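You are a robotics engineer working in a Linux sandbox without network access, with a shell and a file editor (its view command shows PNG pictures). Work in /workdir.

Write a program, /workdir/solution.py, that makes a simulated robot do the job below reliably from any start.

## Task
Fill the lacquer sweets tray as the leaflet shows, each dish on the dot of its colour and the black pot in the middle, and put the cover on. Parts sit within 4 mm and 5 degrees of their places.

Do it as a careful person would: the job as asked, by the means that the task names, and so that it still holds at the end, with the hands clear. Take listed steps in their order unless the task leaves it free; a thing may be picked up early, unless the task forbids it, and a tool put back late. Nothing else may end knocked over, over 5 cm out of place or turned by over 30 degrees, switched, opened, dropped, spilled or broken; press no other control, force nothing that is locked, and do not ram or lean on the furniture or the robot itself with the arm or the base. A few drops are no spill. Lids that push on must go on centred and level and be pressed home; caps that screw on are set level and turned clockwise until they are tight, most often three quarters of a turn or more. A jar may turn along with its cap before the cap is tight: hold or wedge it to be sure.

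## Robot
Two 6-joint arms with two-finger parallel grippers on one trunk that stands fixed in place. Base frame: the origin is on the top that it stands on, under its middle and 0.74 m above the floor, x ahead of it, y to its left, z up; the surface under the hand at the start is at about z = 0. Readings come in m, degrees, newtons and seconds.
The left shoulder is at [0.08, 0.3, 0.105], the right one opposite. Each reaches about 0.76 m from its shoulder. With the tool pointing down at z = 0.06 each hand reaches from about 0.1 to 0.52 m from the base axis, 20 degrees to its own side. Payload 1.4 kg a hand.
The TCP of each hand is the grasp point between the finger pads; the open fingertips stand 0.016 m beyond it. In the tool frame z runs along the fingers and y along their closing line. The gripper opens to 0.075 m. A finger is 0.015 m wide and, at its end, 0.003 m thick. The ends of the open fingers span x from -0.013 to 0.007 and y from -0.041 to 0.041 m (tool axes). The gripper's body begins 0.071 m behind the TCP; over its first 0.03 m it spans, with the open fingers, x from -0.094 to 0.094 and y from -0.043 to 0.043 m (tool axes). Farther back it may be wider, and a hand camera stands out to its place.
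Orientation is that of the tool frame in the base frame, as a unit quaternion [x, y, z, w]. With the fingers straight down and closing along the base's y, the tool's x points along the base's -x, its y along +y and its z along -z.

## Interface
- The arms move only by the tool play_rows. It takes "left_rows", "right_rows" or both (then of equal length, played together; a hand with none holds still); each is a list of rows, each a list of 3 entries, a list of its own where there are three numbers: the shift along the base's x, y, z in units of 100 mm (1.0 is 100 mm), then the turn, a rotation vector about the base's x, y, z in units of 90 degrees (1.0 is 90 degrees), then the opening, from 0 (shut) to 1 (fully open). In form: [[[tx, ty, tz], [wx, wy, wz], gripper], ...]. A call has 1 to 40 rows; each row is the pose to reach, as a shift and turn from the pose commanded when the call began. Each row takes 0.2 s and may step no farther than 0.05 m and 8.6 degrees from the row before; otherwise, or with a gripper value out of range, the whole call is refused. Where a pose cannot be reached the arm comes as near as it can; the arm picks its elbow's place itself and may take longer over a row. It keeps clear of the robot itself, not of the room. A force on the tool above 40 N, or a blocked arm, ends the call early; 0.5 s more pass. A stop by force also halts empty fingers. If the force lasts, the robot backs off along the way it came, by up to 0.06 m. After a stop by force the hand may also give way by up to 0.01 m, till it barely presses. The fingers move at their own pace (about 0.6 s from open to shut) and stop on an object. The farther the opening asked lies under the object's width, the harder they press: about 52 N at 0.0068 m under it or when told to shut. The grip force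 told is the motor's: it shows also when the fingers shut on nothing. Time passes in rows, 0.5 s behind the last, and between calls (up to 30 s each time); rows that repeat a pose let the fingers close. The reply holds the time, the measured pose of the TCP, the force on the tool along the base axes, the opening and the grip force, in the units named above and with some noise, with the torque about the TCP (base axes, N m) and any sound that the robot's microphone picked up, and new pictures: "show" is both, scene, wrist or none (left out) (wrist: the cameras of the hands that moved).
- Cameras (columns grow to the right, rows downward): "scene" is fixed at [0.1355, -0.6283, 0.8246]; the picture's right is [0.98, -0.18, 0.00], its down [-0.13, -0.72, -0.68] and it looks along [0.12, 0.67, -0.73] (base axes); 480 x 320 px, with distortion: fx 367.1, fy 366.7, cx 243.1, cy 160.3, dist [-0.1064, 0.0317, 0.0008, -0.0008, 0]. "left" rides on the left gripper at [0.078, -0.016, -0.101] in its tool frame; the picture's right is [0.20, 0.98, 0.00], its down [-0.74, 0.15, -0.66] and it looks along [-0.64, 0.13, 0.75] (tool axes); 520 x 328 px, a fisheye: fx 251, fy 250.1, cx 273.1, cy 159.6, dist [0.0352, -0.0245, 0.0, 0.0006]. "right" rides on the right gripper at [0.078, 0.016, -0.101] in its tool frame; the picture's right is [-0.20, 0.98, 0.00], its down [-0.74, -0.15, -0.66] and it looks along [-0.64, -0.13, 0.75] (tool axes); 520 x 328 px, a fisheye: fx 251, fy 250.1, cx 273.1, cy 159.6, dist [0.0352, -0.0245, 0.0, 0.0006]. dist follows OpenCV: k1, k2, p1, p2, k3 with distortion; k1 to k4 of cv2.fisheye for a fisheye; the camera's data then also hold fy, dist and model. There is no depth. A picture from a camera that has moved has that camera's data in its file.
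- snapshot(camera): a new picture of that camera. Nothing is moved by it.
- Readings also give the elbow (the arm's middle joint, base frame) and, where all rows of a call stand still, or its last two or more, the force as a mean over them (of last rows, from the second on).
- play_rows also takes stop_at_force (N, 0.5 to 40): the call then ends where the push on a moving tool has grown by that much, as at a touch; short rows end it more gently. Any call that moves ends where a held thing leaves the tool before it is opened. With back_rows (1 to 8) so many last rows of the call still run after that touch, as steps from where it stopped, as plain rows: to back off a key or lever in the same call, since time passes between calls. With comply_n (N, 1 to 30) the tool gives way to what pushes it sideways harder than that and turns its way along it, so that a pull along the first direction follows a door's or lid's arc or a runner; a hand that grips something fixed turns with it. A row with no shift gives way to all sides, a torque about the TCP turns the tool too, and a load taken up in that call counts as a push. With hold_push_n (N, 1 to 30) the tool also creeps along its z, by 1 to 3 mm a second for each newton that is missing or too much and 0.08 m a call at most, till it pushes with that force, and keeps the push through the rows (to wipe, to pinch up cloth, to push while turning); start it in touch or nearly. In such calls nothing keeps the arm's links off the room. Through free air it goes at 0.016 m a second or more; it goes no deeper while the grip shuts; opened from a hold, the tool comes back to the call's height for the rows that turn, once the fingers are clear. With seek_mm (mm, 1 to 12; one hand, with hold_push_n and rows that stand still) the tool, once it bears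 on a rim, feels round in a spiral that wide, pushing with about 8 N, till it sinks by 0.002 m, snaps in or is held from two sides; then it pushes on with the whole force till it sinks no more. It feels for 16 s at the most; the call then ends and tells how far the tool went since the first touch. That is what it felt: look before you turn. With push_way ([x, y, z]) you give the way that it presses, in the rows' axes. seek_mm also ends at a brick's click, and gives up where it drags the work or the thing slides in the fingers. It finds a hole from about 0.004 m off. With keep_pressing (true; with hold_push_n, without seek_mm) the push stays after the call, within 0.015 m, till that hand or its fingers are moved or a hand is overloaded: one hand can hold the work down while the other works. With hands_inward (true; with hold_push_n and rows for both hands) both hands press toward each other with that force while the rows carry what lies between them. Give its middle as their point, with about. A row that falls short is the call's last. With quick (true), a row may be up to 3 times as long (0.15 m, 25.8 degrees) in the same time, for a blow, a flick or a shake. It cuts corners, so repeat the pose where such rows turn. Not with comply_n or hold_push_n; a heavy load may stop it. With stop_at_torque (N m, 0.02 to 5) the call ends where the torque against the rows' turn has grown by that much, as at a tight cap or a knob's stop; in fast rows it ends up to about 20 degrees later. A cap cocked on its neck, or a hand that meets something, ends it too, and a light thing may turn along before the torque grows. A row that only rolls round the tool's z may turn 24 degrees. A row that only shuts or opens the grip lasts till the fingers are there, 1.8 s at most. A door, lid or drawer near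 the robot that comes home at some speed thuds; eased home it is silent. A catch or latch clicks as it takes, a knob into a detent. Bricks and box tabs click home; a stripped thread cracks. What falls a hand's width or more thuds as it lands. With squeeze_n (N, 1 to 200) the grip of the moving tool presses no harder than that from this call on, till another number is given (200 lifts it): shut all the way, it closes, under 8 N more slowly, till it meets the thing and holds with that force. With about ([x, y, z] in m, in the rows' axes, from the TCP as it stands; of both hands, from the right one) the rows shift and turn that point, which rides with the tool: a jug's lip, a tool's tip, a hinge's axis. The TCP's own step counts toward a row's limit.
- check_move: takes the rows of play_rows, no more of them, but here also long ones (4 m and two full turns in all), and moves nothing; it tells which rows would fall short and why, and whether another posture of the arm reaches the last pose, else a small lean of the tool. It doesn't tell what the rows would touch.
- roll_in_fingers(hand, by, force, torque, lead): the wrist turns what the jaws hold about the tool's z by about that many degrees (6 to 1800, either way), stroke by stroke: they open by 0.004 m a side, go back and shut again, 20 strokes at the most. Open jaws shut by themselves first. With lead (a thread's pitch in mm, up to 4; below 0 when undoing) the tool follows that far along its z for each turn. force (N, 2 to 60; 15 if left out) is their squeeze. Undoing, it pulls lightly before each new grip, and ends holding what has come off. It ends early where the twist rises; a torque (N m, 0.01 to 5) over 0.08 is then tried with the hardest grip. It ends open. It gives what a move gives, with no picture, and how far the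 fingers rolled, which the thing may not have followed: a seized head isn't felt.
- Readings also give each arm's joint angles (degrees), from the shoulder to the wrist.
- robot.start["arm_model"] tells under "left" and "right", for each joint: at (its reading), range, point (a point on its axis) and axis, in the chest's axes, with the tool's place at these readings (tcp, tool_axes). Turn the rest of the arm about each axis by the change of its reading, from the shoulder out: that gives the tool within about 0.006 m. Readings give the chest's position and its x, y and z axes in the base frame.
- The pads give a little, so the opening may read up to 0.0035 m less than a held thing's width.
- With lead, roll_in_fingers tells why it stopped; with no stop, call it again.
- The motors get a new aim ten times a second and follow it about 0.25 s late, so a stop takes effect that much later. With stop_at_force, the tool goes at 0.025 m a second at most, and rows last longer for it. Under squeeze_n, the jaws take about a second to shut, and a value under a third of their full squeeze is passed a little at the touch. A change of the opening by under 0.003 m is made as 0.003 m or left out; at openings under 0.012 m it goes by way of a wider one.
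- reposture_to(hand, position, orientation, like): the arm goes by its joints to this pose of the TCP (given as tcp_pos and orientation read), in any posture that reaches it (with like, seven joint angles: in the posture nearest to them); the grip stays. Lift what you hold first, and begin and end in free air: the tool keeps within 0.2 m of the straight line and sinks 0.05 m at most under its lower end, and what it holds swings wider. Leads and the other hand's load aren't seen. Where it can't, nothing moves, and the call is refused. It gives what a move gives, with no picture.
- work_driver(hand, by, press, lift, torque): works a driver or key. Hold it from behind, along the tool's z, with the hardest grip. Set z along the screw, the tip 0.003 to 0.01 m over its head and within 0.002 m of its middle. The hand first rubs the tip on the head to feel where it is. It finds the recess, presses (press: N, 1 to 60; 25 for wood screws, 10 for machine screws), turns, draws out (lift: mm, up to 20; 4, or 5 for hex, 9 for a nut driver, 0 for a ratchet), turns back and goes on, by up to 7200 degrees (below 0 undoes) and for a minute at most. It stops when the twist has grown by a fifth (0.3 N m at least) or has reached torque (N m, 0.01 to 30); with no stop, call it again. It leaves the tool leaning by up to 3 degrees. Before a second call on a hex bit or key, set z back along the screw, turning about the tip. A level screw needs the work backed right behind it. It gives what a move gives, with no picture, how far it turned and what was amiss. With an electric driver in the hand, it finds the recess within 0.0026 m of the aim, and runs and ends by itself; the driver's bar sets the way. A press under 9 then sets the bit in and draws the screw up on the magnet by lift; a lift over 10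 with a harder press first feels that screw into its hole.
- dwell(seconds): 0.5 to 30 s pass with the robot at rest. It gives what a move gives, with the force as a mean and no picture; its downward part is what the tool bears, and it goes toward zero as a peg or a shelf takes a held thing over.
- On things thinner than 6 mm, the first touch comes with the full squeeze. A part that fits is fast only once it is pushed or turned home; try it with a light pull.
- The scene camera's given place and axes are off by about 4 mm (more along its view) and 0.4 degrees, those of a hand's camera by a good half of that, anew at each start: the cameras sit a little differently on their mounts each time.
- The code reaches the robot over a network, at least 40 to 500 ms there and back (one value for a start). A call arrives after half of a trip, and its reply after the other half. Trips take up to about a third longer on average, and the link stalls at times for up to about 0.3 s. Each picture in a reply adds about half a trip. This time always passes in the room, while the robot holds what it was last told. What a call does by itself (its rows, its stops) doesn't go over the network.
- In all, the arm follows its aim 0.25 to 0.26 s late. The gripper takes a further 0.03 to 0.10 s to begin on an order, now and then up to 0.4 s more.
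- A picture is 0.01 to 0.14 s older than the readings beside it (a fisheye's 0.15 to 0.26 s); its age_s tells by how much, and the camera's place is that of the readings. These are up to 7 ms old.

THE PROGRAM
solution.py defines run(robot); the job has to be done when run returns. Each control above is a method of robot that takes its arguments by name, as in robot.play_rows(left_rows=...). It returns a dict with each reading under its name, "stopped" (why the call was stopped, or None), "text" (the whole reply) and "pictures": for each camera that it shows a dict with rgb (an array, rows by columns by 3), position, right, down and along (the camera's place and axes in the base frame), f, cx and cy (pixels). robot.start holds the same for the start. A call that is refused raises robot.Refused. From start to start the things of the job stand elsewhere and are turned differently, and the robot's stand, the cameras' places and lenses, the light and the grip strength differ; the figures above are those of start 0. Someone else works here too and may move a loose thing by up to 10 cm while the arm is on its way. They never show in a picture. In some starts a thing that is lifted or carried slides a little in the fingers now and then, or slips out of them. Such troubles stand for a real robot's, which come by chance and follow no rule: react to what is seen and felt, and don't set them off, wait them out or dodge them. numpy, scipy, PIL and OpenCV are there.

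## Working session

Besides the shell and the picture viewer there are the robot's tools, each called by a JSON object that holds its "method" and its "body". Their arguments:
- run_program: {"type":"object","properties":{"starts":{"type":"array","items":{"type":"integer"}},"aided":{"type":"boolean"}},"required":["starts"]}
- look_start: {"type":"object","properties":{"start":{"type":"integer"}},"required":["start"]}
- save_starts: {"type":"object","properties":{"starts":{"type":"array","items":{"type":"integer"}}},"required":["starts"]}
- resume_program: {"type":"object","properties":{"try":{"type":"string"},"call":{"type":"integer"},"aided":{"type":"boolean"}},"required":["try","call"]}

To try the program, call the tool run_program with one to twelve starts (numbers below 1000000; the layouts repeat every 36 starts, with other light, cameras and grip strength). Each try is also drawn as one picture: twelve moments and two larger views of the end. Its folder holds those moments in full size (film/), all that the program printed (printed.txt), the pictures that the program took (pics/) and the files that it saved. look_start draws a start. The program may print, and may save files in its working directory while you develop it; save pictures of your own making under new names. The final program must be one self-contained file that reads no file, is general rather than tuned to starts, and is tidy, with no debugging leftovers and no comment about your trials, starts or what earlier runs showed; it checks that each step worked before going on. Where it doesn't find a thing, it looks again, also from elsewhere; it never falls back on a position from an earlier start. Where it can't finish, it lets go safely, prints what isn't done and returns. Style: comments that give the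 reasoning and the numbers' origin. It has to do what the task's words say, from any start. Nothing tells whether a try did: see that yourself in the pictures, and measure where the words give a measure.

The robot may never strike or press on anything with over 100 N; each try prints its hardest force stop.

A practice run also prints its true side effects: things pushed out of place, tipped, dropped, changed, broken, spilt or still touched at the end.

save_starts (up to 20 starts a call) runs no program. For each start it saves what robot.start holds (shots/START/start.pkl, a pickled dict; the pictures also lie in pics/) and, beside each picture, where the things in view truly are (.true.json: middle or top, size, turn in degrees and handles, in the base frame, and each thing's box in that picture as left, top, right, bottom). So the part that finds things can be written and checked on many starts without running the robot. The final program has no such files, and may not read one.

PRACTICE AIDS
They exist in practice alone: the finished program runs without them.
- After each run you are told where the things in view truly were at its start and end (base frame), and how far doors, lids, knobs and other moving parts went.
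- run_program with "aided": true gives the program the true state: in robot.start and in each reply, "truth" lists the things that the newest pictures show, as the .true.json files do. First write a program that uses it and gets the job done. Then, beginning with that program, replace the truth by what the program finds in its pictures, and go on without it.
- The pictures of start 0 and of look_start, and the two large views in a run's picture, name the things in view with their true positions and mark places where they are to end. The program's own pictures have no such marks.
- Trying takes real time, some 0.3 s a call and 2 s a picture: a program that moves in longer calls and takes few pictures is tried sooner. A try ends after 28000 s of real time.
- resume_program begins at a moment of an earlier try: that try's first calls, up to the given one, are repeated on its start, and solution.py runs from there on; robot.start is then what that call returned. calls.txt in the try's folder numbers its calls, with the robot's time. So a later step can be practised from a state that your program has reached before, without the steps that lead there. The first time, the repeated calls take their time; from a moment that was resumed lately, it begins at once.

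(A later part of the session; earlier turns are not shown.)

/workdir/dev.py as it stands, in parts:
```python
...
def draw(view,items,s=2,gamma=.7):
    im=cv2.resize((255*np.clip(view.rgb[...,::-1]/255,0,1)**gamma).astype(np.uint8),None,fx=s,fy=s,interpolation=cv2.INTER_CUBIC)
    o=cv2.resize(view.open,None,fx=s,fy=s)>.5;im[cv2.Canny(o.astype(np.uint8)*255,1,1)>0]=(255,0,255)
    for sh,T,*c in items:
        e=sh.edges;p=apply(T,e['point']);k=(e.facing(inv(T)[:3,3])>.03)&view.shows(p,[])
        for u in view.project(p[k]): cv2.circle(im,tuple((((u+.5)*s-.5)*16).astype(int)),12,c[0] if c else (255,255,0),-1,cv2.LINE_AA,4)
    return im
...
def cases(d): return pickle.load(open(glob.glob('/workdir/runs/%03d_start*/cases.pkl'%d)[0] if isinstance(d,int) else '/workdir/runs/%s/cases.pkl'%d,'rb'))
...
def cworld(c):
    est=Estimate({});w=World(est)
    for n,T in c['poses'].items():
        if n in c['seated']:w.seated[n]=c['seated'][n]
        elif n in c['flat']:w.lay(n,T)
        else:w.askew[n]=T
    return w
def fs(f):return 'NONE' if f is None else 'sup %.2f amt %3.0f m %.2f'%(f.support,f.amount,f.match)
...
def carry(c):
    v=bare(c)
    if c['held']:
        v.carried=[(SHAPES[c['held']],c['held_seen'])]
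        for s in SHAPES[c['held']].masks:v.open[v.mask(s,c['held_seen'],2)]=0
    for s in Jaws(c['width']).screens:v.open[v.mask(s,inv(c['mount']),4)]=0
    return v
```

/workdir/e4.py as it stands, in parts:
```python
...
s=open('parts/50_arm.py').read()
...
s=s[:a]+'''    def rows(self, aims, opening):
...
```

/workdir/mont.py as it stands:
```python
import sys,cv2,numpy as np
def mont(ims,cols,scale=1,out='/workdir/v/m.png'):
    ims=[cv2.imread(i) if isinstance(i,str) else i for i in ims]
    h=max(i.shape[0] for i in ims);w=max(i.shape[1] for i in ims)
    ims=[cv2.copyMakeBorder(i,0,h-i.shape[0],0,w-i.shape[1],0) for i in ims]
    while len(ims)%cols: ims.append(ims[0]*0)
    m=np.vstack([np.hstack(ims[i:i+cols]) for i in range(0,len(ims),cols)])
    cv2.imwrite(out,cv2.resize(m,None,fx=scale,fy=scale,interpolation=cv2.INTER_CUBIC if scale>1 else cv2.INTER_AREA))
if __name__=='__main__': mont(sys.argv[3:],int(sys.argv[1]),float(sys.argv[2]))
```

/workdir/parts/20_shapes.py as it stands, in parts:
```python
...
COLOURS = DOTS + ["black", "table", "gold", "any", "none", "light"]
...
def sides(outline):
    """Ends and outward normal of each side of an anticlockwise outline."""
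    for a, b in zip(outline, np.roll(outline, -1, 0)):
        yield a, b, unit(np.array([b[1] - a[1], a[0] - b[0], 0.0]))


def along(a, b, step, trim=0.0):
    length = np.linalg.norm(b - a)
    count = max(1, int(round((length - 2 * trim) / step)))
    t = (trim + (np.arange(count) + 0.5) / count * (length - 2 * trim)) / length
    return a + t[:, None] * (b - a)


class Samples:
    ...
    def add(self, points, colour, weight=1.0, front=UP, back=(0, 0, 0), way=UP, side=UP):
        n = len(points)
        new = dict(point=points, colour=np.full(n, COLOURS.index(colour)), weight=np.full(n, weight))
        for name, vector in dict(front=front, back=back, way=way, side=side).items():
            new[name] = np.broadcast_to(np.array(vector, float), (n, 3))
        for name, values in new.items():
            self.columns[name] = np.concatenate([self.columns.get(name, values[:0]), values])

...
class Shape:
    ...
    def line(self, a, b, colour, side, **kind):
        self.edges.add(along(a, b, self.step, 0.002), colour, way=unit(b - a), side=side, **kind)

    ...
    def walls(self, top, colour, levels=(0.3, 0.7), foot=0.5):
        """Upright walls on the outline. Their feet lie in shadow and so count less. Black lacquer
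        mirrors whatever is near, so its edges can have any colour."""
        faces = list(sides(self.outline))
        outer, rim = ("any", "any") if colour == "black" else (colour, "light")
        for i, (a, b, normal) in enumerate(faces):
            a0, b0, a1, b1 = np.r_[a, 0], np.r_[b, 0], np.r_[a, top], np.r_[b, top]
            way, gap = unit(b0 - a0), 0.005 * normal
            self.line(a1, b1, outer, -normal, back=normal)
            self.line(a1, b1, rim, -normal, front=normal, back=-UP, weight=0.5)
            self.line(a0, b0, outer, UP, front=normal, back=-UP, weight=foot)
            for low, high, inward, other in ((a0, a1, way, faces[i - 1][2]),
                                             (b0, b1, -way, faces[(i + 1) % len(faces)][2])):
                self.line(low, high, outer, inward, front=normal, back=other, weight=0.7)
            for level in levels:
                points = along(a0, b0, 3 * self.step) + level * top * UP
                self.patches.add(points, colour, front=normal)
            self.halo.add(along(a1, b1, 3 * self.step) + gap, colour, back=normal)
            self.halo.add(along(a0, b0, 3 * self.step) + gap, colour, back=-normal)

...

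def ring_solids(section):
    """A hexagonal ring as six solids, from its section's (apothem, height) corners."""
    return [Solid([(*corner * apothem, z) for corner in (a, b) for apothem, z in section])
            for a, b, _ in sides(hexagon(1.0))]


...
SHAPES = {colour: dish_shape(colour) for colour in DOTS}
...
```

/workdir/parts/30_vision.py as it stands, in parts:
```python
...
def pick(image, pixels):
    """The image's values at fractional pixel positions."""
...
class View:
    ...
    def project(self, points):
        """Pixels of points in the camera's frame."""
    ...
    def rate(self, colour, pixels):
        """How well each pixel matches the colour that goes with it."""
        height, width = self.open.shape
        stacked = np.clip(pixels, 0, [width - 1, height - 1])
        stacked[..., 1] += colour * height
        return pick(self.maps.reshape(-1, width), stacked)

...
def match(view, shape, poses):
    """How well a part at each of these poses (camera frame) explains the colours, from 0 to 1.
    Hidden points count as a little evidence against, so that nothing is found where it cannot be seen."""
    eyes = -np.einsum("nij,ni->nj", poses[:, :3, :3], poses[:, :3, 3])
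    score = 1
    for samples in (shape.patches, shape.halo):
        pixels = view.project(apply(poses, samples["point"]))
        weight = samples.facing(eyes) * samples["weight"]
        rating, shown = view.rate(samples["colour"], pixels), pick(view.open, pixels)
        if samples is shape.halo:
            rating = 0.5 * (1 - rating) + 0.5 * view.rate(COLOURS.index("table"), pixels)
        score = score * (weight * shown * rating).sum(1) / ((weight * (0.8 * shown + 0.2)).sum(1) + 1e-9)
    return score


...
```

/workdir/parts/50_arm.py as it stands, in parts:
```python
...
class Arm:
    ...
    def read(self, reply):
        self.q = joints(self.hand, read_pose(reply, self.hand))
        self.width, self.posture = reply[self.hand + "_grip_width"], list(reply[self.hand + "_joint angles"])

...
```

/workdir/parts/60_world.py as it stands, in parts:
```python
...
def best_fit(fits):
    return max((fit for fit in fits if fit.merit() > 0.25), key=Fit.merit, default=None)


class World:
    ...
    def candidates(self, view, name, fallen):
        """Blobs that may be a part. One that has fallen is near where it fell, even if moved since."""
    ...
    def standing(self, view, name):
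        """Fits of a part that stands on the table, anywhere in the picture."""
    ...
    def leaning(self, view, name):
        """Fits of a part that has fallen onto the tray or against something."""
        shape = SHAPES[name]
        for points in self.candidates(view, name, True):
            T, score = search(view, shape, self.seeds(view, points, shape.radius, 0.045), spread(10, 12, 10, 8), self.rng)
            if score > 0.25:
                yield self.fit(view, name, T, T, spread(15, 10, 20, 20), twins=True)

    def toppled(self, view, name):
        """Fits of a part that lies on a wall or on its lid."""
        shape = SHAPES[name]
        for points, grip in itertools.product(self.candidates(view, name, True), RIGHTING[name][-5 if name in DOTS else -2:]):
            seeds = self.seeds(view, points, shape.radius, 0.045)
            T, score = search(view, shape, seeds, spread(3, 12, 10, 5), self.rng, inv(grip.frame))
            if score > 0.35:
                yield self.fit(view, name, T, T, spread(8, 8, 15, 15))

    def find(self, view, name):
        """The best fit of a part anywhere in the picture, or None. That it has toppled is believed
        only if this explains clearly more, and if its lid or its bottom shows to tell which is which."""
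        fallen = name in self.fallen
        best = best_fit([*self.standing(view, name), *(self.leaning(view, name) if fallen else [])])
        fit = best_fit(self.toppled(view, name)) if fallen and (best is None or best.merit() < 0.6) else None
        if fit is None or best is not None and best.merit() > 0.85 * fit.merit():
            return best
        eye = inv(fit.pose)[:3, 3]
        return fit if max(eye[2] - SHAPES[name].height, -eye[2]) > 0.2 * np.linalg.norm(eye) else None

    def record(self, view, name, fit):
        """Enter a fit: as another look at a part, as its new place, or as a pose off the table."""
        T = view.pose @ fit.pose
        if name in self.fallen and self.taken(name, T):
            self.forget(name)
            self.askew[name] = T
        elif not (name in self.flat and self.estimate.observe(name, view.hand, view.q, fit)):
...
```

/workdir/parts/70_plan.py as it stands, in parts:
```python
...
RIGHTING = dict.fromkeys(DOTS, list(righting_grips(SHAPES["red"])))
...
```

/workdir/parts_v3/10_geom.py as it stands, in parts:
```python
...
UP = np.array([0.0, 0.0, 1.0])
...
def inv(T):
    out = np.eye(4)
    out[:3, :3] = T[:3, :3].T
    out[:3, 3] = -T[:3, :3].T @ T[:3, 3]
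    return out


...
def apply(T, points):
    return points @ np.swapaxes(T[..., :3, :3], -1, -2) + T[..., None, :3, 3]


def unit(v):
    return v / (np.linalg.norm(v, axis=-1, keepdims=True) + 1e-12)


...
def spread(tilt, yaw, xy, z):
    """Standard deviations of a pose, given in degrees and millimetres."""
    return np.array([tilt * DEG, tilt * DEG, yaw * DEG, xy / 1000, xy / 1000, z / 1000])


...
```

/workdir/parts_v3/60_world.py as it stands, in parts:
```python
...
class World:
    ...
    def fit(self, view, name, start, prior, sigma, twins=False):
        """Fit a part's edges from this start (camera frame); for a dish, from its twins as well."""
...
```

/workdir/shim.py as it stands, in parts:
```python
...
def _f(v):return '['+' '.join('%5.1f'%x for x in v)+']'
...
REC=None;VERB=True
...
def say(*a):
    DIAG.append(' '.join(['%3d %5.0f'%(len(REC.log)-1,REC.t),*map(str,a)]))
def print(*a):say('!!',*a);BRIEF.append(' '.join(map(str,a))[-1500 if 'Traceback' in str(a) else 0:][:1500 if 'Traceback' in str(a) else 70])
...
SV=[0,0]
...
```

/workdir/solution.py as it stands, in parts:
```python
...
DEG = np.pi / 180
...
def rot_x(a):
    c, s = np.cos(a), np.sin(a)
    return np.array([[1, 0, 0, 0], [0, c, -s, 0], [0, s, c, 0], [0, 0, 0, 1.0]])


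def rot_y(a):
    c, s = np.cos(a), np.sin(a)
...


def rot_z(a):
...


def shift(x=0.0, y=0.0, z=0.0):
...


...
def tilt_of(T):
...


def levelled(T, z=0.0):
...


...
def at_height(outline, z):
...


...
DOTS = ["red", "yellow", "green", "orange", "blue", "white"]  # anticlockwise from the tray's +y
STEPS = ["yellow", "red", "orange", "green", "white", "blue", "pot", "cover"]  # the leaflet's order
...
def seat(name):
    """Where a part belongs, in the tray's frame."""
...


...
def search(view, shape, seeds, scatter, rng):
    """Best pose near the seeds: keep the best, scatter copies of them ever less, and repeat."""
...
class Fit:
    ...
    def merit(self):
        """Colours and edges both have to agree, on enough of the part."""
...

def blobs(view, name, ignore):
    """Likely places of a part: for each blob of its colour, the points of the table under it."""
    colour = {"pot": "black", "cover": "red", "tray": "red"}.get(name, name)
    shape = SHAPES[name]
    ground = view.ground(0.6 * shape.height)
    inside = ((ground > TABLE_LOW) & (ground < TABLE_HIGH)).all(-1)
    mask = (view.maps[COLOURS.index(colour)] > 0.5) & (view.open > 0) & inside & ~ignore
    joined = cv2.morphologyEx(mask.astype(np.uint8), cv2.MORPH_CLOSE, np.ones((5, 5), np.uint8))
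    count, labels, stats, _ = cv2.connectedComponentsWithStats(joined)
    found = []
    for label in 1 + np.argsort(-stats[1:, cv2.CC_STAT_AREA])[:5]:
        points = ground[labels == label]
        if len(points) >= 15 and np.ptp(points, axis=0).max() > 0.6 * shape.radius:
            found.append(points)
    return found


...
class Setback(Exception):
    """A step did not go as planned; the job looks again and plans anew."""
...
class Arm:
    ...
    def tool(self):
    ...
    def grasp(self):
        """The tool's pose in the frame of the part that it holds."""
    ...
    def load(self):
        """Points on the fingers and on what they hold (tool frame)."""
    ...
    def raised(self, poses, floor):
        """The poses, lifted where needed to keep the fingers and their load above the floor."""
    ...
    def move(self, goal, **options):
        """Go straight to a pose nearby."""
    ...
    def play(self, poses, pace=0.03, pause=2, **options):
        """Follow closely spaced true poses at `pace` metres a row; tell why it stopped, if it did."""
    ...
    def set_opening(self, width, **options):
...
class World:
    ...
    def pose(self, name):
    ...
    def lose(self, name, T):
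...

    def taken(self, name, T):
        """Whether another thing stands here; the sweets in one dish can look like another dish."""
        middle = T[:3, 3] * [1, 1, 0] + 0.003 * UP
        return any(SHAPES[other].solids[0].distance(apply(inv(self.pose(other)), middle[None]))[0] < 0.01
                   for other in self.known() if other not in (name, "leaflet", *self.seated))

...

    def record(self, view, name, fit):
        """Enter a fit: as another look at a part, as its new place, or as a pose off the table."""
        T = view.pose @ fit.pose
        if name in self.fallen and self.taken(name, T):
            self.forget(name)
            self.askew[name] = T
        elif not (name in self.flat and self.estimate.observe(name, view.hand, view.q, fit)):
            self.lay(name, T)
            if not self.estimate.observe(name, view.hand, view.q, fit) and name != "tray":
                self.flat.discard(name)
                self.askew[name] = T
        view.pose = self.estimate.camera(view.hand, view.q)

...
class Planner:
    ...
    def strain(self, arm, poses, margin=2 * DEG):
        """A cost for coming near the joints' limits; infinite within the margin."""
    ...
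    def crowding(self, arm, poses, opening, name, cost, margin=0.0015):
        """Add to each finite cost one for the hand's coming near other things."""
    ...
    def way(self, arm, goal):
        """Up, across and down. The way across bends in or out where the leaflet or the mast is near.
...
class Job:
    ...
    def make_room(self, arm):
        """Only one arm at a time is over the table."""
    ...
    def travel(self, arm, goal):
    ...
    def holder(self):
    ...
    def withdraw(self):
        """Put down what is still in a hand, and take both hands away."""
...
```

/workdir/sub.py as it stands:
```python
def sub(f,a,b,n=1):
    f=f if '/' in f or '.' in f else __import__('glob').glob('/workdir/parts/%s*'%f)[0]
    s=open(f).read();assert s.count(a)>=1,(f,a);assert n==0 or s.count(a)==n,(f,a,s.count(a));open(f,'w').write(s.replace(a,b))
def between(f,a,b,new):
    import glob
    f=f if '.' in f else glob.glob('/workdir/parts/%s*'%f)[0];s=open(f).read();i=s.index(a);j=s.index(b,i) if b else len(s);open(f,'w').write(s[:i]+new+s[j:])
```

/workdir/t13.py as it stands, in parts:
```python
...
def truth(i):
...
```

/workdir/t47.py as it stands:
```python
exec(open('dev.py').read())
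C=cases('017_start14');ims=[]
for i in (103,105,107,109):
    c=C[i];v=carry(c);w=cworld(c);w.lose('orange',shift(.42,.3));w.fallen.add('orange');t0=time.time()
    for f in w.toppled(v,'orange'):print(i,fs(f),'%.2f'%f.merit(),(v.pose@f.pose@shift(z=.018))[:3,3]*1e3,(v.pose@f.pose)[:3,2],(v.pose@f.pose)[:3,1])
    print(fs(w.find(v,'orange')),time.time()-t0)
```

```bash
cd /workdir; cat > e10.py <<'E'
from sub import *
sub('20','''            way, gap = unit(b0 - a0), 0.005 * normal
''','''            way, before, after = unit(b0 - a0), faces[i - 1][2], faces[(i + 1) % len(faces)][2]
''')
between('20','            for low, high, inward, other in','def ring_solids','''            self.line(a0, a1, outer, way, front=normal, back=before, weight=0.7)
            self.line(b0, b1, outer, -way, front=normal, back=after, weight=0.7)
            for level in levels:
                points = along(a0, b0, 3 * self.step) + level * top * UP
                self.patches.add(points, colour, front=normal)
            for start, end, other in ((a1, b1, UP), (a0, b0, -UP), (a0, a1, before)):
                points = along(start, end, 3 * self.step) + 0.0045 * unit(normal + other)
                self.halo.add(points, colour, front=normal, back=other)
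                self.halo.add(points, colour, front=other, back=normal)

    def underside(self, colour):
        """What shows only of a part that has fallen over."""
        edge = "any" if colour == "black" else colour
        for a, b, normal in sides(self.outline):
            self.line(np.r_[a, self.height], np.r_[b, self.height], edge, -UP, front=normal, back=UP)
            self.line(np.r_[a, 0], np.r_[b, 0], edge, -normal, front=-UP, back=normal)
            for share in (0.3, 0.6, 0.9):
                self.patches.add(share * along(np.r_[a, 0], np.r_[b, 0], 3 * self.step), colour, front=-UP)


''')
sub('30','''        weight = samples.facing(eyes) * samples["weight"]
        rating, shown = view.rate(samples["colour"], pixels), pick(view.open, pixels)
        if samples is shape.halo:
''','''        facing, rating = samples.facing(eyes), view.rate(samples["colour"], pixels)
        if samples is shape.halo:
            facing = facing > 0
''')
sub('30','''        score = score * (weight''','''        weight, shown = facing * samples["weight"], pick(view.open, pixels)
        score = score * (weight''')
E
python3 e10.py; sed -i 's/for f in w.toppled(v,.orange.):/for f in sorted(w.toppled(v,"orange"),key=lambda f:-f.merit())[:3]:/' t47.py; python3 t47.py; head -c 600 t10.py; for f in t8 t9 t11 t12 t14 t15 t16; do echo "$f: $(grep -c take_stock $f.py)"; done
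```

```text
103 sup 0.76 amt  29 m 0.84 0.46 [ 449.39  350.45   42.62] [ 0.71 -0.70  0.06] [ 0.56  0.61  0.56]
103 sup 0.87 amt  44 m 0.48 0.42 [ 477.81  370.35   29.22] [ 0.77 -0.64  0.00] [ 0.04  0.04 -1.00]
103 sup 0.44 amt  38 m 0.63 0.26 [499.16 378.36 -44.06] [-0.01 -0.09 -1.00] [ 0.56 -0.83  0.07]
NONE 8.291815280914307
105 sup 0.97 amt  58 m 0.55 0.53 [ 481.14  370.57   25.95] [ 0.73 -0.68  0.01] [-0.05 -0.07 -1.00]
105 sup 0.71 amt  32 m 0.75 0.43 [ 444.54  349.91   39.88] [ 0.55 -0.82  0.15] [ 0.69  0.55  0.47]
105 sup 0.65 amt  31 m 0.72 0.37 [ 482.89  358.31    4.58] [-0.47  0.88 -0.11] [-0.20  0.01  0.98]
NONE 9.874146223068237
107 sup 0.53 amt  50 m 0.76 0.40 [ 478.64  374.56   21.17] [-0.02  0.40 -0.92] [ 0.43 -0.83 -0.36]
107 sup 0.85 amt  77 m 0.45 0.38 [ 477.58  371.36   28.74] [ 0.77 -0.63  0.03] [ 0.03 -0.00 -1.00]
107 sup 0.72 amt  48 m 0.53 0.38 [ 475.33  369.38   33.58] [ 0.66 -0.74  0.13] [-0.72 -0.58  0.38]
sup 0.54 amt  52 m 0.76 4.038412094116211
109 sup 0.90 amt  53 m 0.88 0.79 [ 467.05  355.87   15.91] [ 0.71 -0.70  0.06] [ 0.67  0.71  0.21]
109 sup 0.72 amt  33 m 0.98 0.58 [ 453.59  347.72   34.09] [-0.72  0.69 -0.07] [ 0.60  0.67  0.43]
109 sup 0.63 amt  50 m 0.89 0.56 [ 478.44  370.70   28.06] [-0.77  0.64  0.00] [-0.02 -0.02 -1.00]
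NONE 8.635200023651123
exec(open('dims.py').read().split("if __name__")[0])
res=pickle.load(open('fits_tray.pkl','rb'));ims=[];seen=set()
for x in sorted(res,key=lambda x:x[-1]):
    if x[0][-2:] in seen or len(ims)>=4:continue
    seen.add(x[0][-2:])
    r=[r for r in pickle.load(open(x[0]+'/log.pkl','rb'))[1:] if r['hand']==x[1] and r.get('pictures') and np.allclose(r['pictures'][x[1]]['position'],x[5][:3,3])][0]
    ims.append(draw(mk(r,x[1]),[(SHAPES['tray'],x[3])],1.5)[:390,50:750]);print(x[0],x[-1])
mont(ims,2,1)
t8: 0
t9: 0
t11: 1
t12: 0
t14: 0
t15: 0
t16: 0
```

```bash
cd /workdir; cat > t48.py <<'E'
exec(open('dev.py').read())
C=cases('017_start14');ims=[];sh=SHAPES['orange']
G=np.eye(4);G[:3,2]=[.77,-.64,0];G[:3,1]=[0,0,-1];G[:3,0]=np.cross(G[:3,1],G[:3,2]);G[:3,3]=np.array([.478,.371,.0285])-.018*G[:3,2]
for i in (103,107,109):
    c=C[i];v=carry(c);w=cworld(c);T=inv(v.pose)@G;f=w.fit(v,'orange',T,T,spread(3,3,5,5));T=f.pose;print(fs(f))
    im=draw(v,[(sh,T)],5);m=cv2.resize((np.dstack([v.maps[COLOURS.index(k)] for k in ('white','table','orange')])*255).astype(np.uint8),None,fx=5,fy=5)
    for S,col in ((sh.patches,(255,0,0)),(sh.halo,(0,0,0))):
        fa=S.facing(inv(T)[:3,3]);u=v.project(apply(T,S['point']));r=v.rate(S['colour'],u)
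        for p in u[fa>0]:cv2.circle(m,tuple(((p+.5)*5).astype(int)),2,col,-1)
        print((fa*r).sum()/fa.sum())
    u=(v.project(apply(T,np.array([[0,0,.02]])))[0]*5).astype(int)
    ims+=[cv2.copyMakeBorder(a,200,200,200,200,0)[u[1]:u[1]+400,u[0]:u[0]+400] for a in (im,m)]
mont(ims[::2]+ims[1::2],3,.9)
E
python3 t48.py
```

```text
sup 0.88 amt  46 m 0.49
0.5890938786009656
0.0
sup 0.88 amt  81 m 0.44
0.45286281417482327
0.0
sup 0.94 amt  55 m 0.73
0.7573108058859531
0.0
```

View /workdir/v/m.png

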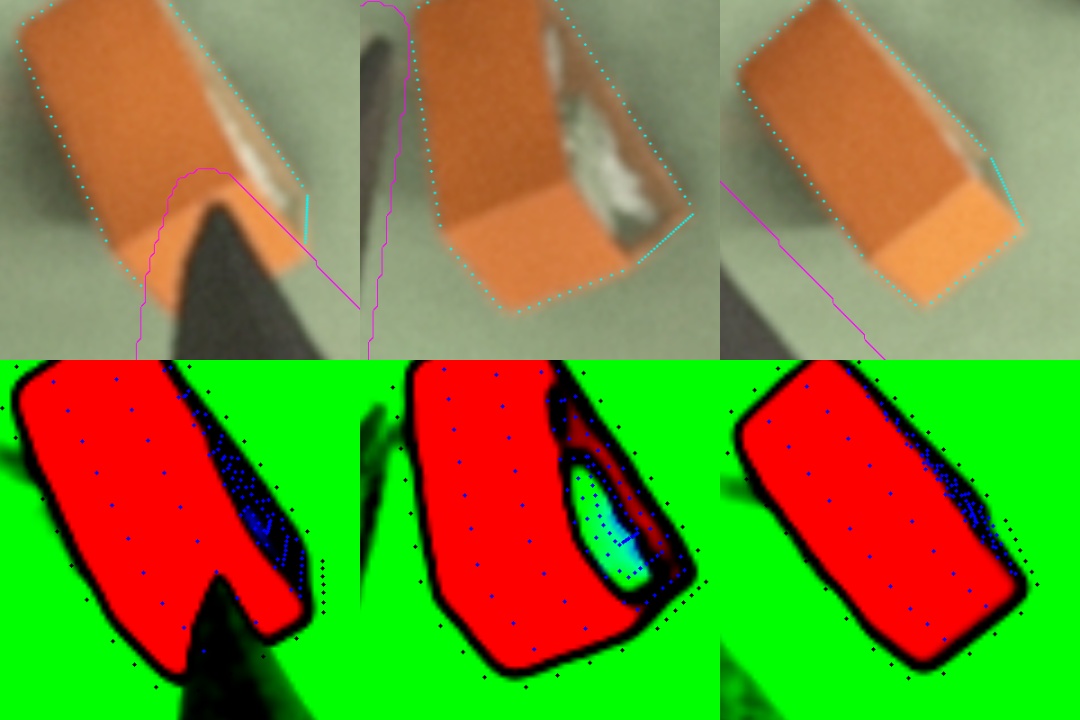

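```bash
cd /workdir; cat > e11.py <<'E'
from sub import *
sub('20','''            for share in (0.3, 0.6, 0.9):
                self.patches.add(share * along(np.r_[a, 0], np.r_[b, 0], 3 * self.step), colour, front=-UP)
''','')
between('60','    def toppled(self','    def record(self','''    def toppled(self, view, name):
        """Fits of a part that lies on a wall: on the table, or else anyhow on something."""
        shape, walls = SHAPES[name], RIGHTING[name][:4 if name in DOTS else 1]
        for points, grip in itertools.product(self.candidates(view, name, True), walls):
            aloft = self.taken(name, shift(*points.mean(0)), 0.03)
            seeds = self.seeds(view, points, shape.radius, 0.045 * aloft)
            scatter = spread(10, 12, 10, 8) if aloft else spread(0.7, 12, 10, 3)
            T, score = search(view, shape, seeds, scatter, self.rng, inv(grip.frame))
            if score > 0.35:
                prior = T if aloft else inv(view.pose) @ levelled(view.pose @ T @ grip.frame) @ inv(grip.frame)
                yield self.fit(view, name, T, prior, spread(10, 10, 15, 15) if aloft else spread(3, 3, 8, 8))

    def find(self, view, name):
        """The best fit of a part anywhere in the picture, or None. That it has toppled is believed
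        only if this explains clearly more."""
        if name not in self.fallen:
            return best_fit(self.standing(view, name))
        best = best_fit([*self.standing(view, name), *self.leaning(view, name)])
        if name == "cover":
            return best
        lying = best_fit(self.toppled(view, name)) if best is None or best.merit() < 0.6 else None
        if lying is not None and (best is None or best.merit() < 0.85 * lying.merit()):
            best = lying
        return best if best is not None and lid_outward(view, name, best) else None

''')
sub('60','''    def taken(self, name, T):''','''    def taken(self, name, T, margin=0.01):''')
sub('60','middle[None]))[0] < 0.01','middle[None]))[0] < margin')
sub('30','''def blobs(view''','''def roughness(view, shape, T, z):
    """How mottled a part's end face at this height looks; None if too little of it shows."""
    points = np.vstack([at_height(share * shape.outline, z) for share in np.linspace(0.1, 0.75, 6)])
    points = np.vstack([points + t * (np.roll(points, 1, 0) - points) for t in np.linspace(0, 1, 6, endpoint=False)])
    pixels = view.project(apply(T, points))
    shows = pick(view.open, pixels) > 0.99
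    if shows.mean() < 0.5:
        return None
    colours, flat = pick(view.image, pixels[shows]), np.c_[points[shows, :2], np.ones(shows.sum())]
    uneven = colours - flat @ np.linalg.lstsq(flat, colours, rcond=None)[0]
    return np.abs(uneven).mean() / (colours.mean() + 30)


def lid_outward(view, name, fit):
    """A part has the same outline either way up, but its lid shows sweets and its bottom is plain.
    Turn the fit over if need be; tell whether either face showed well enough to decide."""
    shape, eye = SHAPES[name], inv(fit.pose)[:3, 3]
    at_lid = eye[2] > shape.height
    if max(eye[2] - shape.height, -eye[2]) < 0.25 * np.linalg.norm(eye):
        return False
    rough = roughness(view, shape, fit.pose, shape.height * at_lid)
    if rough is not None and (rough > 0.025) != at_lid:
        fit.pose = fit.pose @ shift(z=shape.height) @ rot_y(np.pi)
    return rough is not None


def blobs(view''')
E
python3 e11.py; cat > drop.py <<'E'
# ======== practice harness: lets parts fall on purpose
_ins=Job.insert;DONE=set();DR=np.random.default_rng(0)
def _drop(s,arm,turn,first):
    n=arm.held
    if n in DONE or n not in WHO:return _ins(s,arm,turn,first)
    DONE.add(n);DR=np.random.default_rng(int(abs(s.world.pose('tray')[0,3])*1e6)+len(DONE))
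    if MODE=='topple':
        spots,_=s.planner.spots(n);g=arm.grasp();ang=DR.choice([60,70,80]);opts=[]
        for R in (rot_x(ang*DEG),rot_x(-ang*DEG),rot_y((ang+25)*DEG),rot_y(-(ang+25)*DEG))[::DR.choice([1,-1])]:
            P=arm.raised(spots@R@g,.012);c=s.planner.crowding(arm,P,.075,n,s.planner.strain(arm,P,5*DEG))+3*np.linalg.norm(P[:,:3,3]-arm.tool()[:3,3],axis=1)
            if np.isfinite(c).any():break
        s.travel(arm,P[c.argmin()]);T=arm.tool()@inv(g);arm.set_opening(.075)
        back=arm.tool()@shift(z=-.05)
    else:
        tray=s.world.pose('tray');goal=shift(z=.07)@tray@seat(n)@rot_z(2*np.pi*turn/SHAPES[n].turns)@arm.grasp()
        s.make_room(arm);s.working=[arm];way=s.planner.way(arm,goal)
        d=np.array([np.linalg.norm(T[:2,3]-tray[:2,3]) for T in way]);want=DR.uniform(.04,.15)
        k=max(2,int(np.argmax(d<want)) if (d<want).any() else len(way));arm.play(way[:k]);T=arm.tool()@inv(arm.grasp());arm.set_opening(.075);back=None
    s.world.lose(n,T);s.world.fallen.add(n);arm.held=None
    if back is not None:arm.move(back)
    say('## forced drop',n);raise Setback('dropped on purpose')
Job.insert=_drop
_br=Job.bring
def _bring(s,n):
    SV[1]=2
    try:ok=_br(s,n)
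    except (Missing,Abort) as e:ok=False;print('##',n,'lost')
    t=REC.truth.get(n);print('##',n,'ok' if ok else 'FAILED',t['tilt'])
    if not ok and s.holder():s.withdraw()
    return True
Job.bring=_bring
_lo=Job.locate
def _loc(s,n):
    miss=s.world.pose(n) is None;_lo(s,n)
    if miss and n in s.world.fallen:t=REC.truth[n];say('## located',n,'tilt %.0f'%(tilt_of(s.world.pose(n))/DEG),_f((s.world.pose(n)@shift(z=SHAPES[n].height/2))[:3,3]*1e3),'TRUE',t['tilt'],_f(np.array(t['centre'])*1e3))
Job.locate=_loc
E
cat > build.sh <<'E'
#!/bin/sh
# build.sh dev | final | topple | drop [parts]
cd /workdir; cat parts/*.py > solution.py
[ "$1" = final ] || cat shim.py >> solution.py
if [ "$1" = topple ] || [ "$1" = drop ]; then echo "MODE='$1';WHO=${2:-STEPS[:-1]}" >> solution.py; cat drop.py >> solution.py; fi
python3 -c "import ast;ast.parse(open('solution.py').read())" && wc -l solution.py
E
cat >> t47.py <<'E'
for i in (105,107):
    c=C[i];v=carry(c);w=cworld(c);w.lose('orange',shift(.42,.3));w.fallen.add('orange');f=w.find(v,'orange')
    if f:print((v.pose@f.pose)[:3,2],roughness(v,SHAPES['orange'],f.pose,.036))
B=pickle.load(open('bench.pkl','rb'));R={}
for d,i,c in B[::4]:
    if c['held']:continue
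    v=None
    for n in c['flat']-{'tray','cover'}:
        T=inv(c['cam'])@c['poses'][n]
        if np.linalg.norm(T[:3,3])<.33 and T[2,3]>.7*np.linalg.norm(T[:3,3]):
            v=v or carry(c);r=roughness(v,SHAPES[n],T,SHAPES[n].height)
            if r is not None:R.setdefault(n,[]).append(r)
for n,r in R.items():print(n,len(r),np.percentile(r,[0,5,25,50])*100)
E
python3 t47.py
```

```text
103 sup 0.88 amt  48 m 0.85 0.75 [ 480.13  371.75   25.07] [ 0.78 -0.63 -0.01] [ 0.01  0.02 -1.00]
103 sup 0.88 amt  47 m 0.83 0.73 [ 481.06  373.40   21.54] [ 0.79 -0.61 -0.01] [-0.53 -0.70  0.48]
103 sup 0.61 amt  29 m 0.73 0.33 [ 458.36  352.53   23.55] [ 0.60 -0.80 -0.00] [-0.01 -0.01  1.00]
NONE 5.49390172958374
105 sup 0.98 amt  59 m 0.87 0.86 [ 481.05  371.12   26.41] [ 0.76 -0.65  0.01] [ 0.01 -0.01 -1.00]
105 sup 0.80 amt  40 m 0.88 0.70 [ 449.85  352.70   28.82] [ 0.47 -0.88 -0.01] [-0.05 -0.03  1.00]
105 sup 0.83 amt  53 m 0.83 0.69 [ 490.04  374.64   13.14] [ 0.82 -0.58  0.02] [-0.53 -0.75  0.40]
NONE 7.3331217765808105
107 sup 0.87 amt  80 m 0.98 0.85 [ 478.32  371.48   27.94] [ 0.78 -0.63  0.02] [ 0.02 -0.00 -1.00]
107 sup 0.68 amt  63 m 0.89 0.61 [ 478.63  372.34   25.46] [ 0.79 -0.61  0.03] [-0.55 -0.69  0.46]
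107 sup 0.69 amt  32 m 0.46 0.25 [ 476.48   92.20   42.05] [ 0.82 -0.36 -0.43] [-0.40  0.16 -0.90]
sup 0.88 amt  81 m 0.98 2.85209321975708
109 sup 0.94 amt  55 m 0.96 0.90 [ 478.92  371.28   27.50] [ 0.77 -0.64 -0.00] [-0.00 -0.00 -1.00]
109 sup 0.93 amt  36 m 0.98 0.81 [ 449.42  346.48   37.98] [ 0.74 -0.67  0.04] [ 0.59  0.67  0.45]
109 sup 0.70 amt  42 m 0.87 0.61 [ 474.91  367.66   18.91] [ 0.78 -0.62  0.02] [-0.56 -0.68  0.47]
NONE 5.5350706577301025
[-0.77  0.63 -0.01] 0.13041797848411762
blue 25 [ 15.47  16.39  21.55  23.61]
yellow 14 [  9.08   9.10  11.09  13.77]
red 18 [ 14.52  15.15  17.07  20.07]
orange 20 [ 12.73  17.63  20.21  21.36]
green 23 [ 10.43  10.96  14.33  15.34]
white 15 [ 11.26  12.96  15.13  15.66]
pot 18 [  6.13   7.28   9.08  10.38]
```

```bash
cd /workdir && ls && wc -l parts/* && cat build.sh && cat shim.py && cat drop.py
```

```text
bench.pkl
build.sh
cases.py
chk.py
dev.py
dims.py
drop.py
e1.py
e10.py
e11.py
e2.py
e3.py
e4.py
e5.py
e6.py
e7.py
e8.py
e9.py
fits.pkl
fits_cover.pkl
fits_dish.pkl
fits_pot.pkl
fits_tray.pkl
mkbench.py
mont.py
parts
parts_v1
parts_v2
parts_v3
pics
probe_base.py
runs
shim.py
shots
show.sh
sol_keep.py
solution.py
src
start0
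sub.py
t1.py
t10.py
t11.py
t12.py
t13.py
t14.py
t15.py
t16.py
t17.py
t18.py
t19.py
t2.py
t20.py
t21.py
t22.py
t23.py
t24.py
t25.py
t26.py
t27.py
t28.py
t29.py
t3.py
t30.py
t31.py
t32.py
t33.py
t34.py
t35.py
t36.py
t37.py
t38.py
t39.py
t4.py
t40.py
t41.py
t42.py
t43.py
t44.py
t45.py
t46.py
t47.py
t48.py
t5.py
t6.py
t7.py
t8.py
t9.py
trayT.pkl
truthlib.py
v
var.py
  121 parts/10_geom.py
   59 parts/15_kin.py
  220 parts/20_shapes.py
  350 parts/30_vision.py
   88 parts/40_estimate.py
  223 parts/50_arm.py
  249 parts/60_world.py
  227 parts/70_plan.py
  303 parts/80_job.py
 1840 total
#!/bin/sh
# build.sh dev | final | topple | drop [parts]
cd /workdir; cat parts/*.py > solution.py
[ "$1" = final ] || cat shim.py >> solution.py
if [ "$1" = topple ] || [ "$1" = drop ]; then echo "MODE='$1';WHO=${2:-STEPS[:-1]}" >> solution.py; cat drop.py >> solution.py; fi
python3 -c "import ast;ast.parse(open('solution.py').read())" && wc -l solution.py


# ======== development shim
import pickle, time, traceback
NAME={'lacquer sweets tray':'tray','melon seed pot':'pot','lacquer cover':'cover','leaflet':'leaflet',**{c+' sweets dish':c for c in DOTS}}
def _f(v):return '['+' '.join('%5.1f'%x for x in v)+']'
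def _md(T):v=to_vector(T);return _f(v[:3]/DEG)+_f(v[3:]*1e3)
class Rec:
    def __init__(s,robot):s.r=robot;s.start=robot.start;s.Refused=robot.Refused;s.log=[('start',{},robot.start)];s.truth={};s.t=0;s.note(robot.start)
    def note(s,r):
        for t in r.get('truth') or []:
            if t['name'] in NAME:s.truth[NAME[t['name']]]=t
        s.t=r.get('t',s.t);s.last=r
    def __getattr__(s,n):
        def call(**k):
            r=getattr(s.r,n)(**k);s.log.append((n,k,r));s.note(r);return r
        return call
REC=None;VERB=True
import builtins
DIAG=[];BRIEF=[]
def say(*a):
    DIAG.append(' '.join(['%3d %5.0f'%(len(REC.log)-1,REC.t),*map(str,a)]))
def print(*a):say('!!',*a);BRIEF.append(' '.join(map(str,a))[-1500 if 'Traceback' in str(a) else 0:][:1500 if 'Traceback' in str(a) else 70])
def _tp(n):
    t=REC.truth.get(n);return None if t is None else shift(t['centre'][0],t['centre'][1],t['foot_top_z'][0])@rot_z(t['yaw']*DEG)
def _wrap(cls,name,before=None,after=None):
    f=getattr(cls,name)
    def g(s,*a,**k):
        if before:before(s,*a,**k)
        r=f(s,*a,**k)
        if after:after(s,r,*a,**k)
        return r
    setattr(cls,name,g)
def _fit(f):return 'NONE' if f is None else 'sup %.2f amt %3.0f match %.2f'%(f.support,f.amount,f.match)
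def _true(n):
    if n in REC.truth and 'tray' in REC.truth:
        T=inv(_tp('tray')@seat(n))@_tp(n);return 'TRUE '+_md(T@nearest_turn(n,T,np.eye(4)))[19:]+' yaw %.0f tilt %s'%(yaw_of(T@nearest_turn(n,T,np.eye(4)))/DEG,REC.truth[n]['tilt'])
    return ''
_wrap(Job,'choose',after=lambda s,r,n:say('== pick',n,r[0].hand,'tilt %.0f lean %.0f open %.0f'%(tilt_of(inv(s.planner.grip_for(n).frame)@r[3]@DOWN)/DEG,gap(r[2],r[3])[1]/DEG,r[1]*1e3),'dev',_f((inv(r[3])@r[2])[1:2,3]*1e3),'at',_f(s.world.pose(n)[:3,3]*1e3),'ptilt %.0f'%(tilt_of(s.world.pose(n))/DEG),'q',_f(joints(r[0].hand,s.world.pose(n)@r[2])/DEG)))
_wrap(Job,'insert',before=lambda s,arm,*a:say('== insert',arm.held))
_wrap(Job,'set_down',before=lambda s,arm,*a:say('== set down',arm.held))
_wrap(Job,'survey',after=lambda s,r,t:say('survey',*['%s%s'%(n,_f(s.world.pose(n)[:2,3]*1e3)) if s.world.pose(n) is not None else n+' MISSING' for n in SHAPES]))
_fih=fit_in_hand
def fit_in_hand(v,n,tool,w,T,fresh):
    r=_fih(v,n,tool,w,T,fresh);say('   in hand'+' FRESH'*fresh,_fit(r)[:16],_md(inv(tool)@r.pose@inv(T)@tool));return r
def _tr(s,r,v,n,e=None):
    say('   glance' if GL else '   track',n,_fit(r),'' if r is None else _md(inv(s.pose(n) if e is None else e)@v.pose@r.pose))
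GL=[]
_wrap(World,'in_seat',after=lambda s,r,v,n,p:say('   in seat',n,_fit(r),'' if r is None else _md(inv(s.pose('tray')@p)@v.pose@r.pose)))
_wrap(World,'glance',before=lambda *a:GL.append(1),after=lambda *a:GL.clear())
_wrap(World,'track',after=_tr)
_wrap(World,'lay',before=lambda s,n,T:n in s.flat and say('   RELAID',n,_md(inv(s.pose(n))@T)))
_wrap(Arm,'would_fall_short',after=lambda s,r,w,o:r and say('   check',s.hand,o,REC.last[s.hand+' hand would fall short'].split('(',1)[1][:130]))
def _pl(s,r,poses,pace=0,pause=0,**o):
    if r or o:say('   play',s.hand,o,'stopped:',r and r[:36],'width %.1f'%(s.width*1e3),'F',_f(REC.last[s.hand+'_ft_force']),_md(inv(poses[-1])@s.tool()) if len(poses) else '')
_wrap(Arm,'play',after=_pl)
def _se(s,r,goal,tol,*a,**k):
    if tol<.002:say('   settled',_md(inv(s.within_reach([goal])[0])@s.tool()),'F',_f(REC.last[s.hand+'_ft_force']))
_wrap(Arm,'settle',after=_se)
LAST=[None]
_wrap(World,'fit',after=lambda s,r,*a,**k:LAST.append(r))
def _pe(s,r,v):
    say('   peer',r,_fit(max(LAST[-7:],key=lambda f:f.support)));del LAST[:]
    if JOB.holder():_co(0,s.pose('tray'),JOB.holder(),'tray',0)
_wrap(World,'peer',after=_pe)
def _co(s,r,arm,n,planned):
    if n=='tray' and arm.held:
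        T=inv(r@seat(arm.held))@arm.tool()@inv(arm.grasp());say('   held vs seat',_md(T@nearest_turn(arm.held,T,np.eye(4))),_true(arm.held))
_wrap(Job,'confirm',after=_co)
_wrap(World,'check_seat',after=lambda s,r,v,n:say('** inspect',n,'seated' if n in s.seated else 'NOT SEATED',_true(n)))
_wrap(World,'find',after=lambda s,r,v,n:SV[0] or say('   find',n,n in s.fallen,_fit(r),'' if r is None else _md(v.pose@r.pose)))
SV=[0,0]
_wrap(World,'take_stock',before=lambda *a:SV.__setitem__(0,1),after=lambda *a:SV.__setitem__(0,0))
class Abort(BaseException):pass
def _lim(s,t):
    SV[1]+=1
    if SV[1]>3:raise Abort('too many surveys')
_wrap(Job,'survey',before=_lim)
def run(robot):
    global REC,JOB
    REC=Rec(robot);t0=time.time()
    try:JOB=Job(REC);JOB.do()
    except (Exception,Abort):print(traceback.format_exc())
    finally:
        print('cpu %.0f real %.0f'%(time.process_time(),time.time()-t0))
        builtins.print('\n'.join(BRIEF[-8:]))
        if not isinstance(robot.start.get('replay'),bool):
            open('diag.txt','w').write('\n'.join(DIAG)+'\n')
            for n,k,r in REC.log:
                r.pop('text',0)
                for p in (r.get('pictures') or {}).values():p.pop('rgb',0)
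            pickle.dump(REC.log,open('log.pkl','wb'))
# ======== practice harness: lets parts fall on purpose
_ins=Job.insert;DONE=set();DR=np.random.default_rng(0)
def _drop(s,arm,turn,first):
    n=arm.held
    if n in DONE or n not in WHO:return _ins(s,arm,turn,first)
    DONE.add(n);DR=np.random.default_rng(int(abs(s.world.pose('tray')[0,3])*1e6)+len(DONE))
    if MODE=='topple':
        spots,_=s.planner.spots(n);g=arm.grasp();ang=DR.choice([60,70,80]);opts=[]
        for R in (rot_x(ang*DEG),rot_x(-ang*DEG),rot_y((ang+25)*DEG),rot_y(-(ang+25)*DEG))[::DR.choice([1,-1])]:
            P=arm.raised(spots@R@g,.012);c=s.planner.crowding(arm,P,.075,n,s.planner.strain(arm,P,5*DEG))+3*np.linalg.norm(P[:,:3,3]-arm.tool()[:3,3],axis=1)
            if np.isfinite(c).any():break
        s.travel(arm,P[c.argmin()]);T=arm.tool()@inv(g);arm.set_opening(.075)
        back=arm.tool()@shift(z=-.05)
    else:
        tray=s.world.pose('tray');goal=shift(z=.07)@tray@seat(n)@rot_z(2*np.pi*turn/SHAPES[n].turns)@arm.grasp()
        s.make_room(arm);s.working=[arm];way=s.planner.way(arm,goal)
        d=np.array([np.linalg.norm(T[:2,3]-tray[:2,3]) for T in way]);want=DR.uniform(.04,.15)
        k=max(2,int(np.argmax(d<want)) if (d<want).any() else len(way));arm.play(way[:k]);T=arm.tool()@inv(arm.grasp());arm.set_opening(.075);back=None
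    s.world.lose(n,T);s.world.fallen.add(n);arm.held=None
    if back is not None:arm.move(back)
    say('## forced drop',n);raise Setback('dropped on purpose')
Job.insert=_drop
_br=Job.bring
def _bring(s,n):
    SV[1]=2
    try:ok=_br(s,n)
    except (Missing,Abort) as e:ok=False;print('##',n,'lost')
    t=REC.truth.get(n);print('##',n,'ok' if ok else 'FAILED',t['tilt'])
    if not ok and s.holder():s.withdraw()
    return True
Job.bring=_bring
_lo=Job.locate
def _loc(s,n):
    miss=s.world.pose(n) is None;_lo(s,n)
    if miss and n in s.world.fallen:t=REC.truth[n];say('## located',n,'tilt %.0f'%(tilt_of(s.world.pose(n))/DEG),_f((s.world.pose(n)@shift(z=SHAPES[n].height/2))[:3,3]*1e3),'TRUE',t['tilt'],_f(np.array(t['centre'])*1e3))
Job.locate=_loc
```

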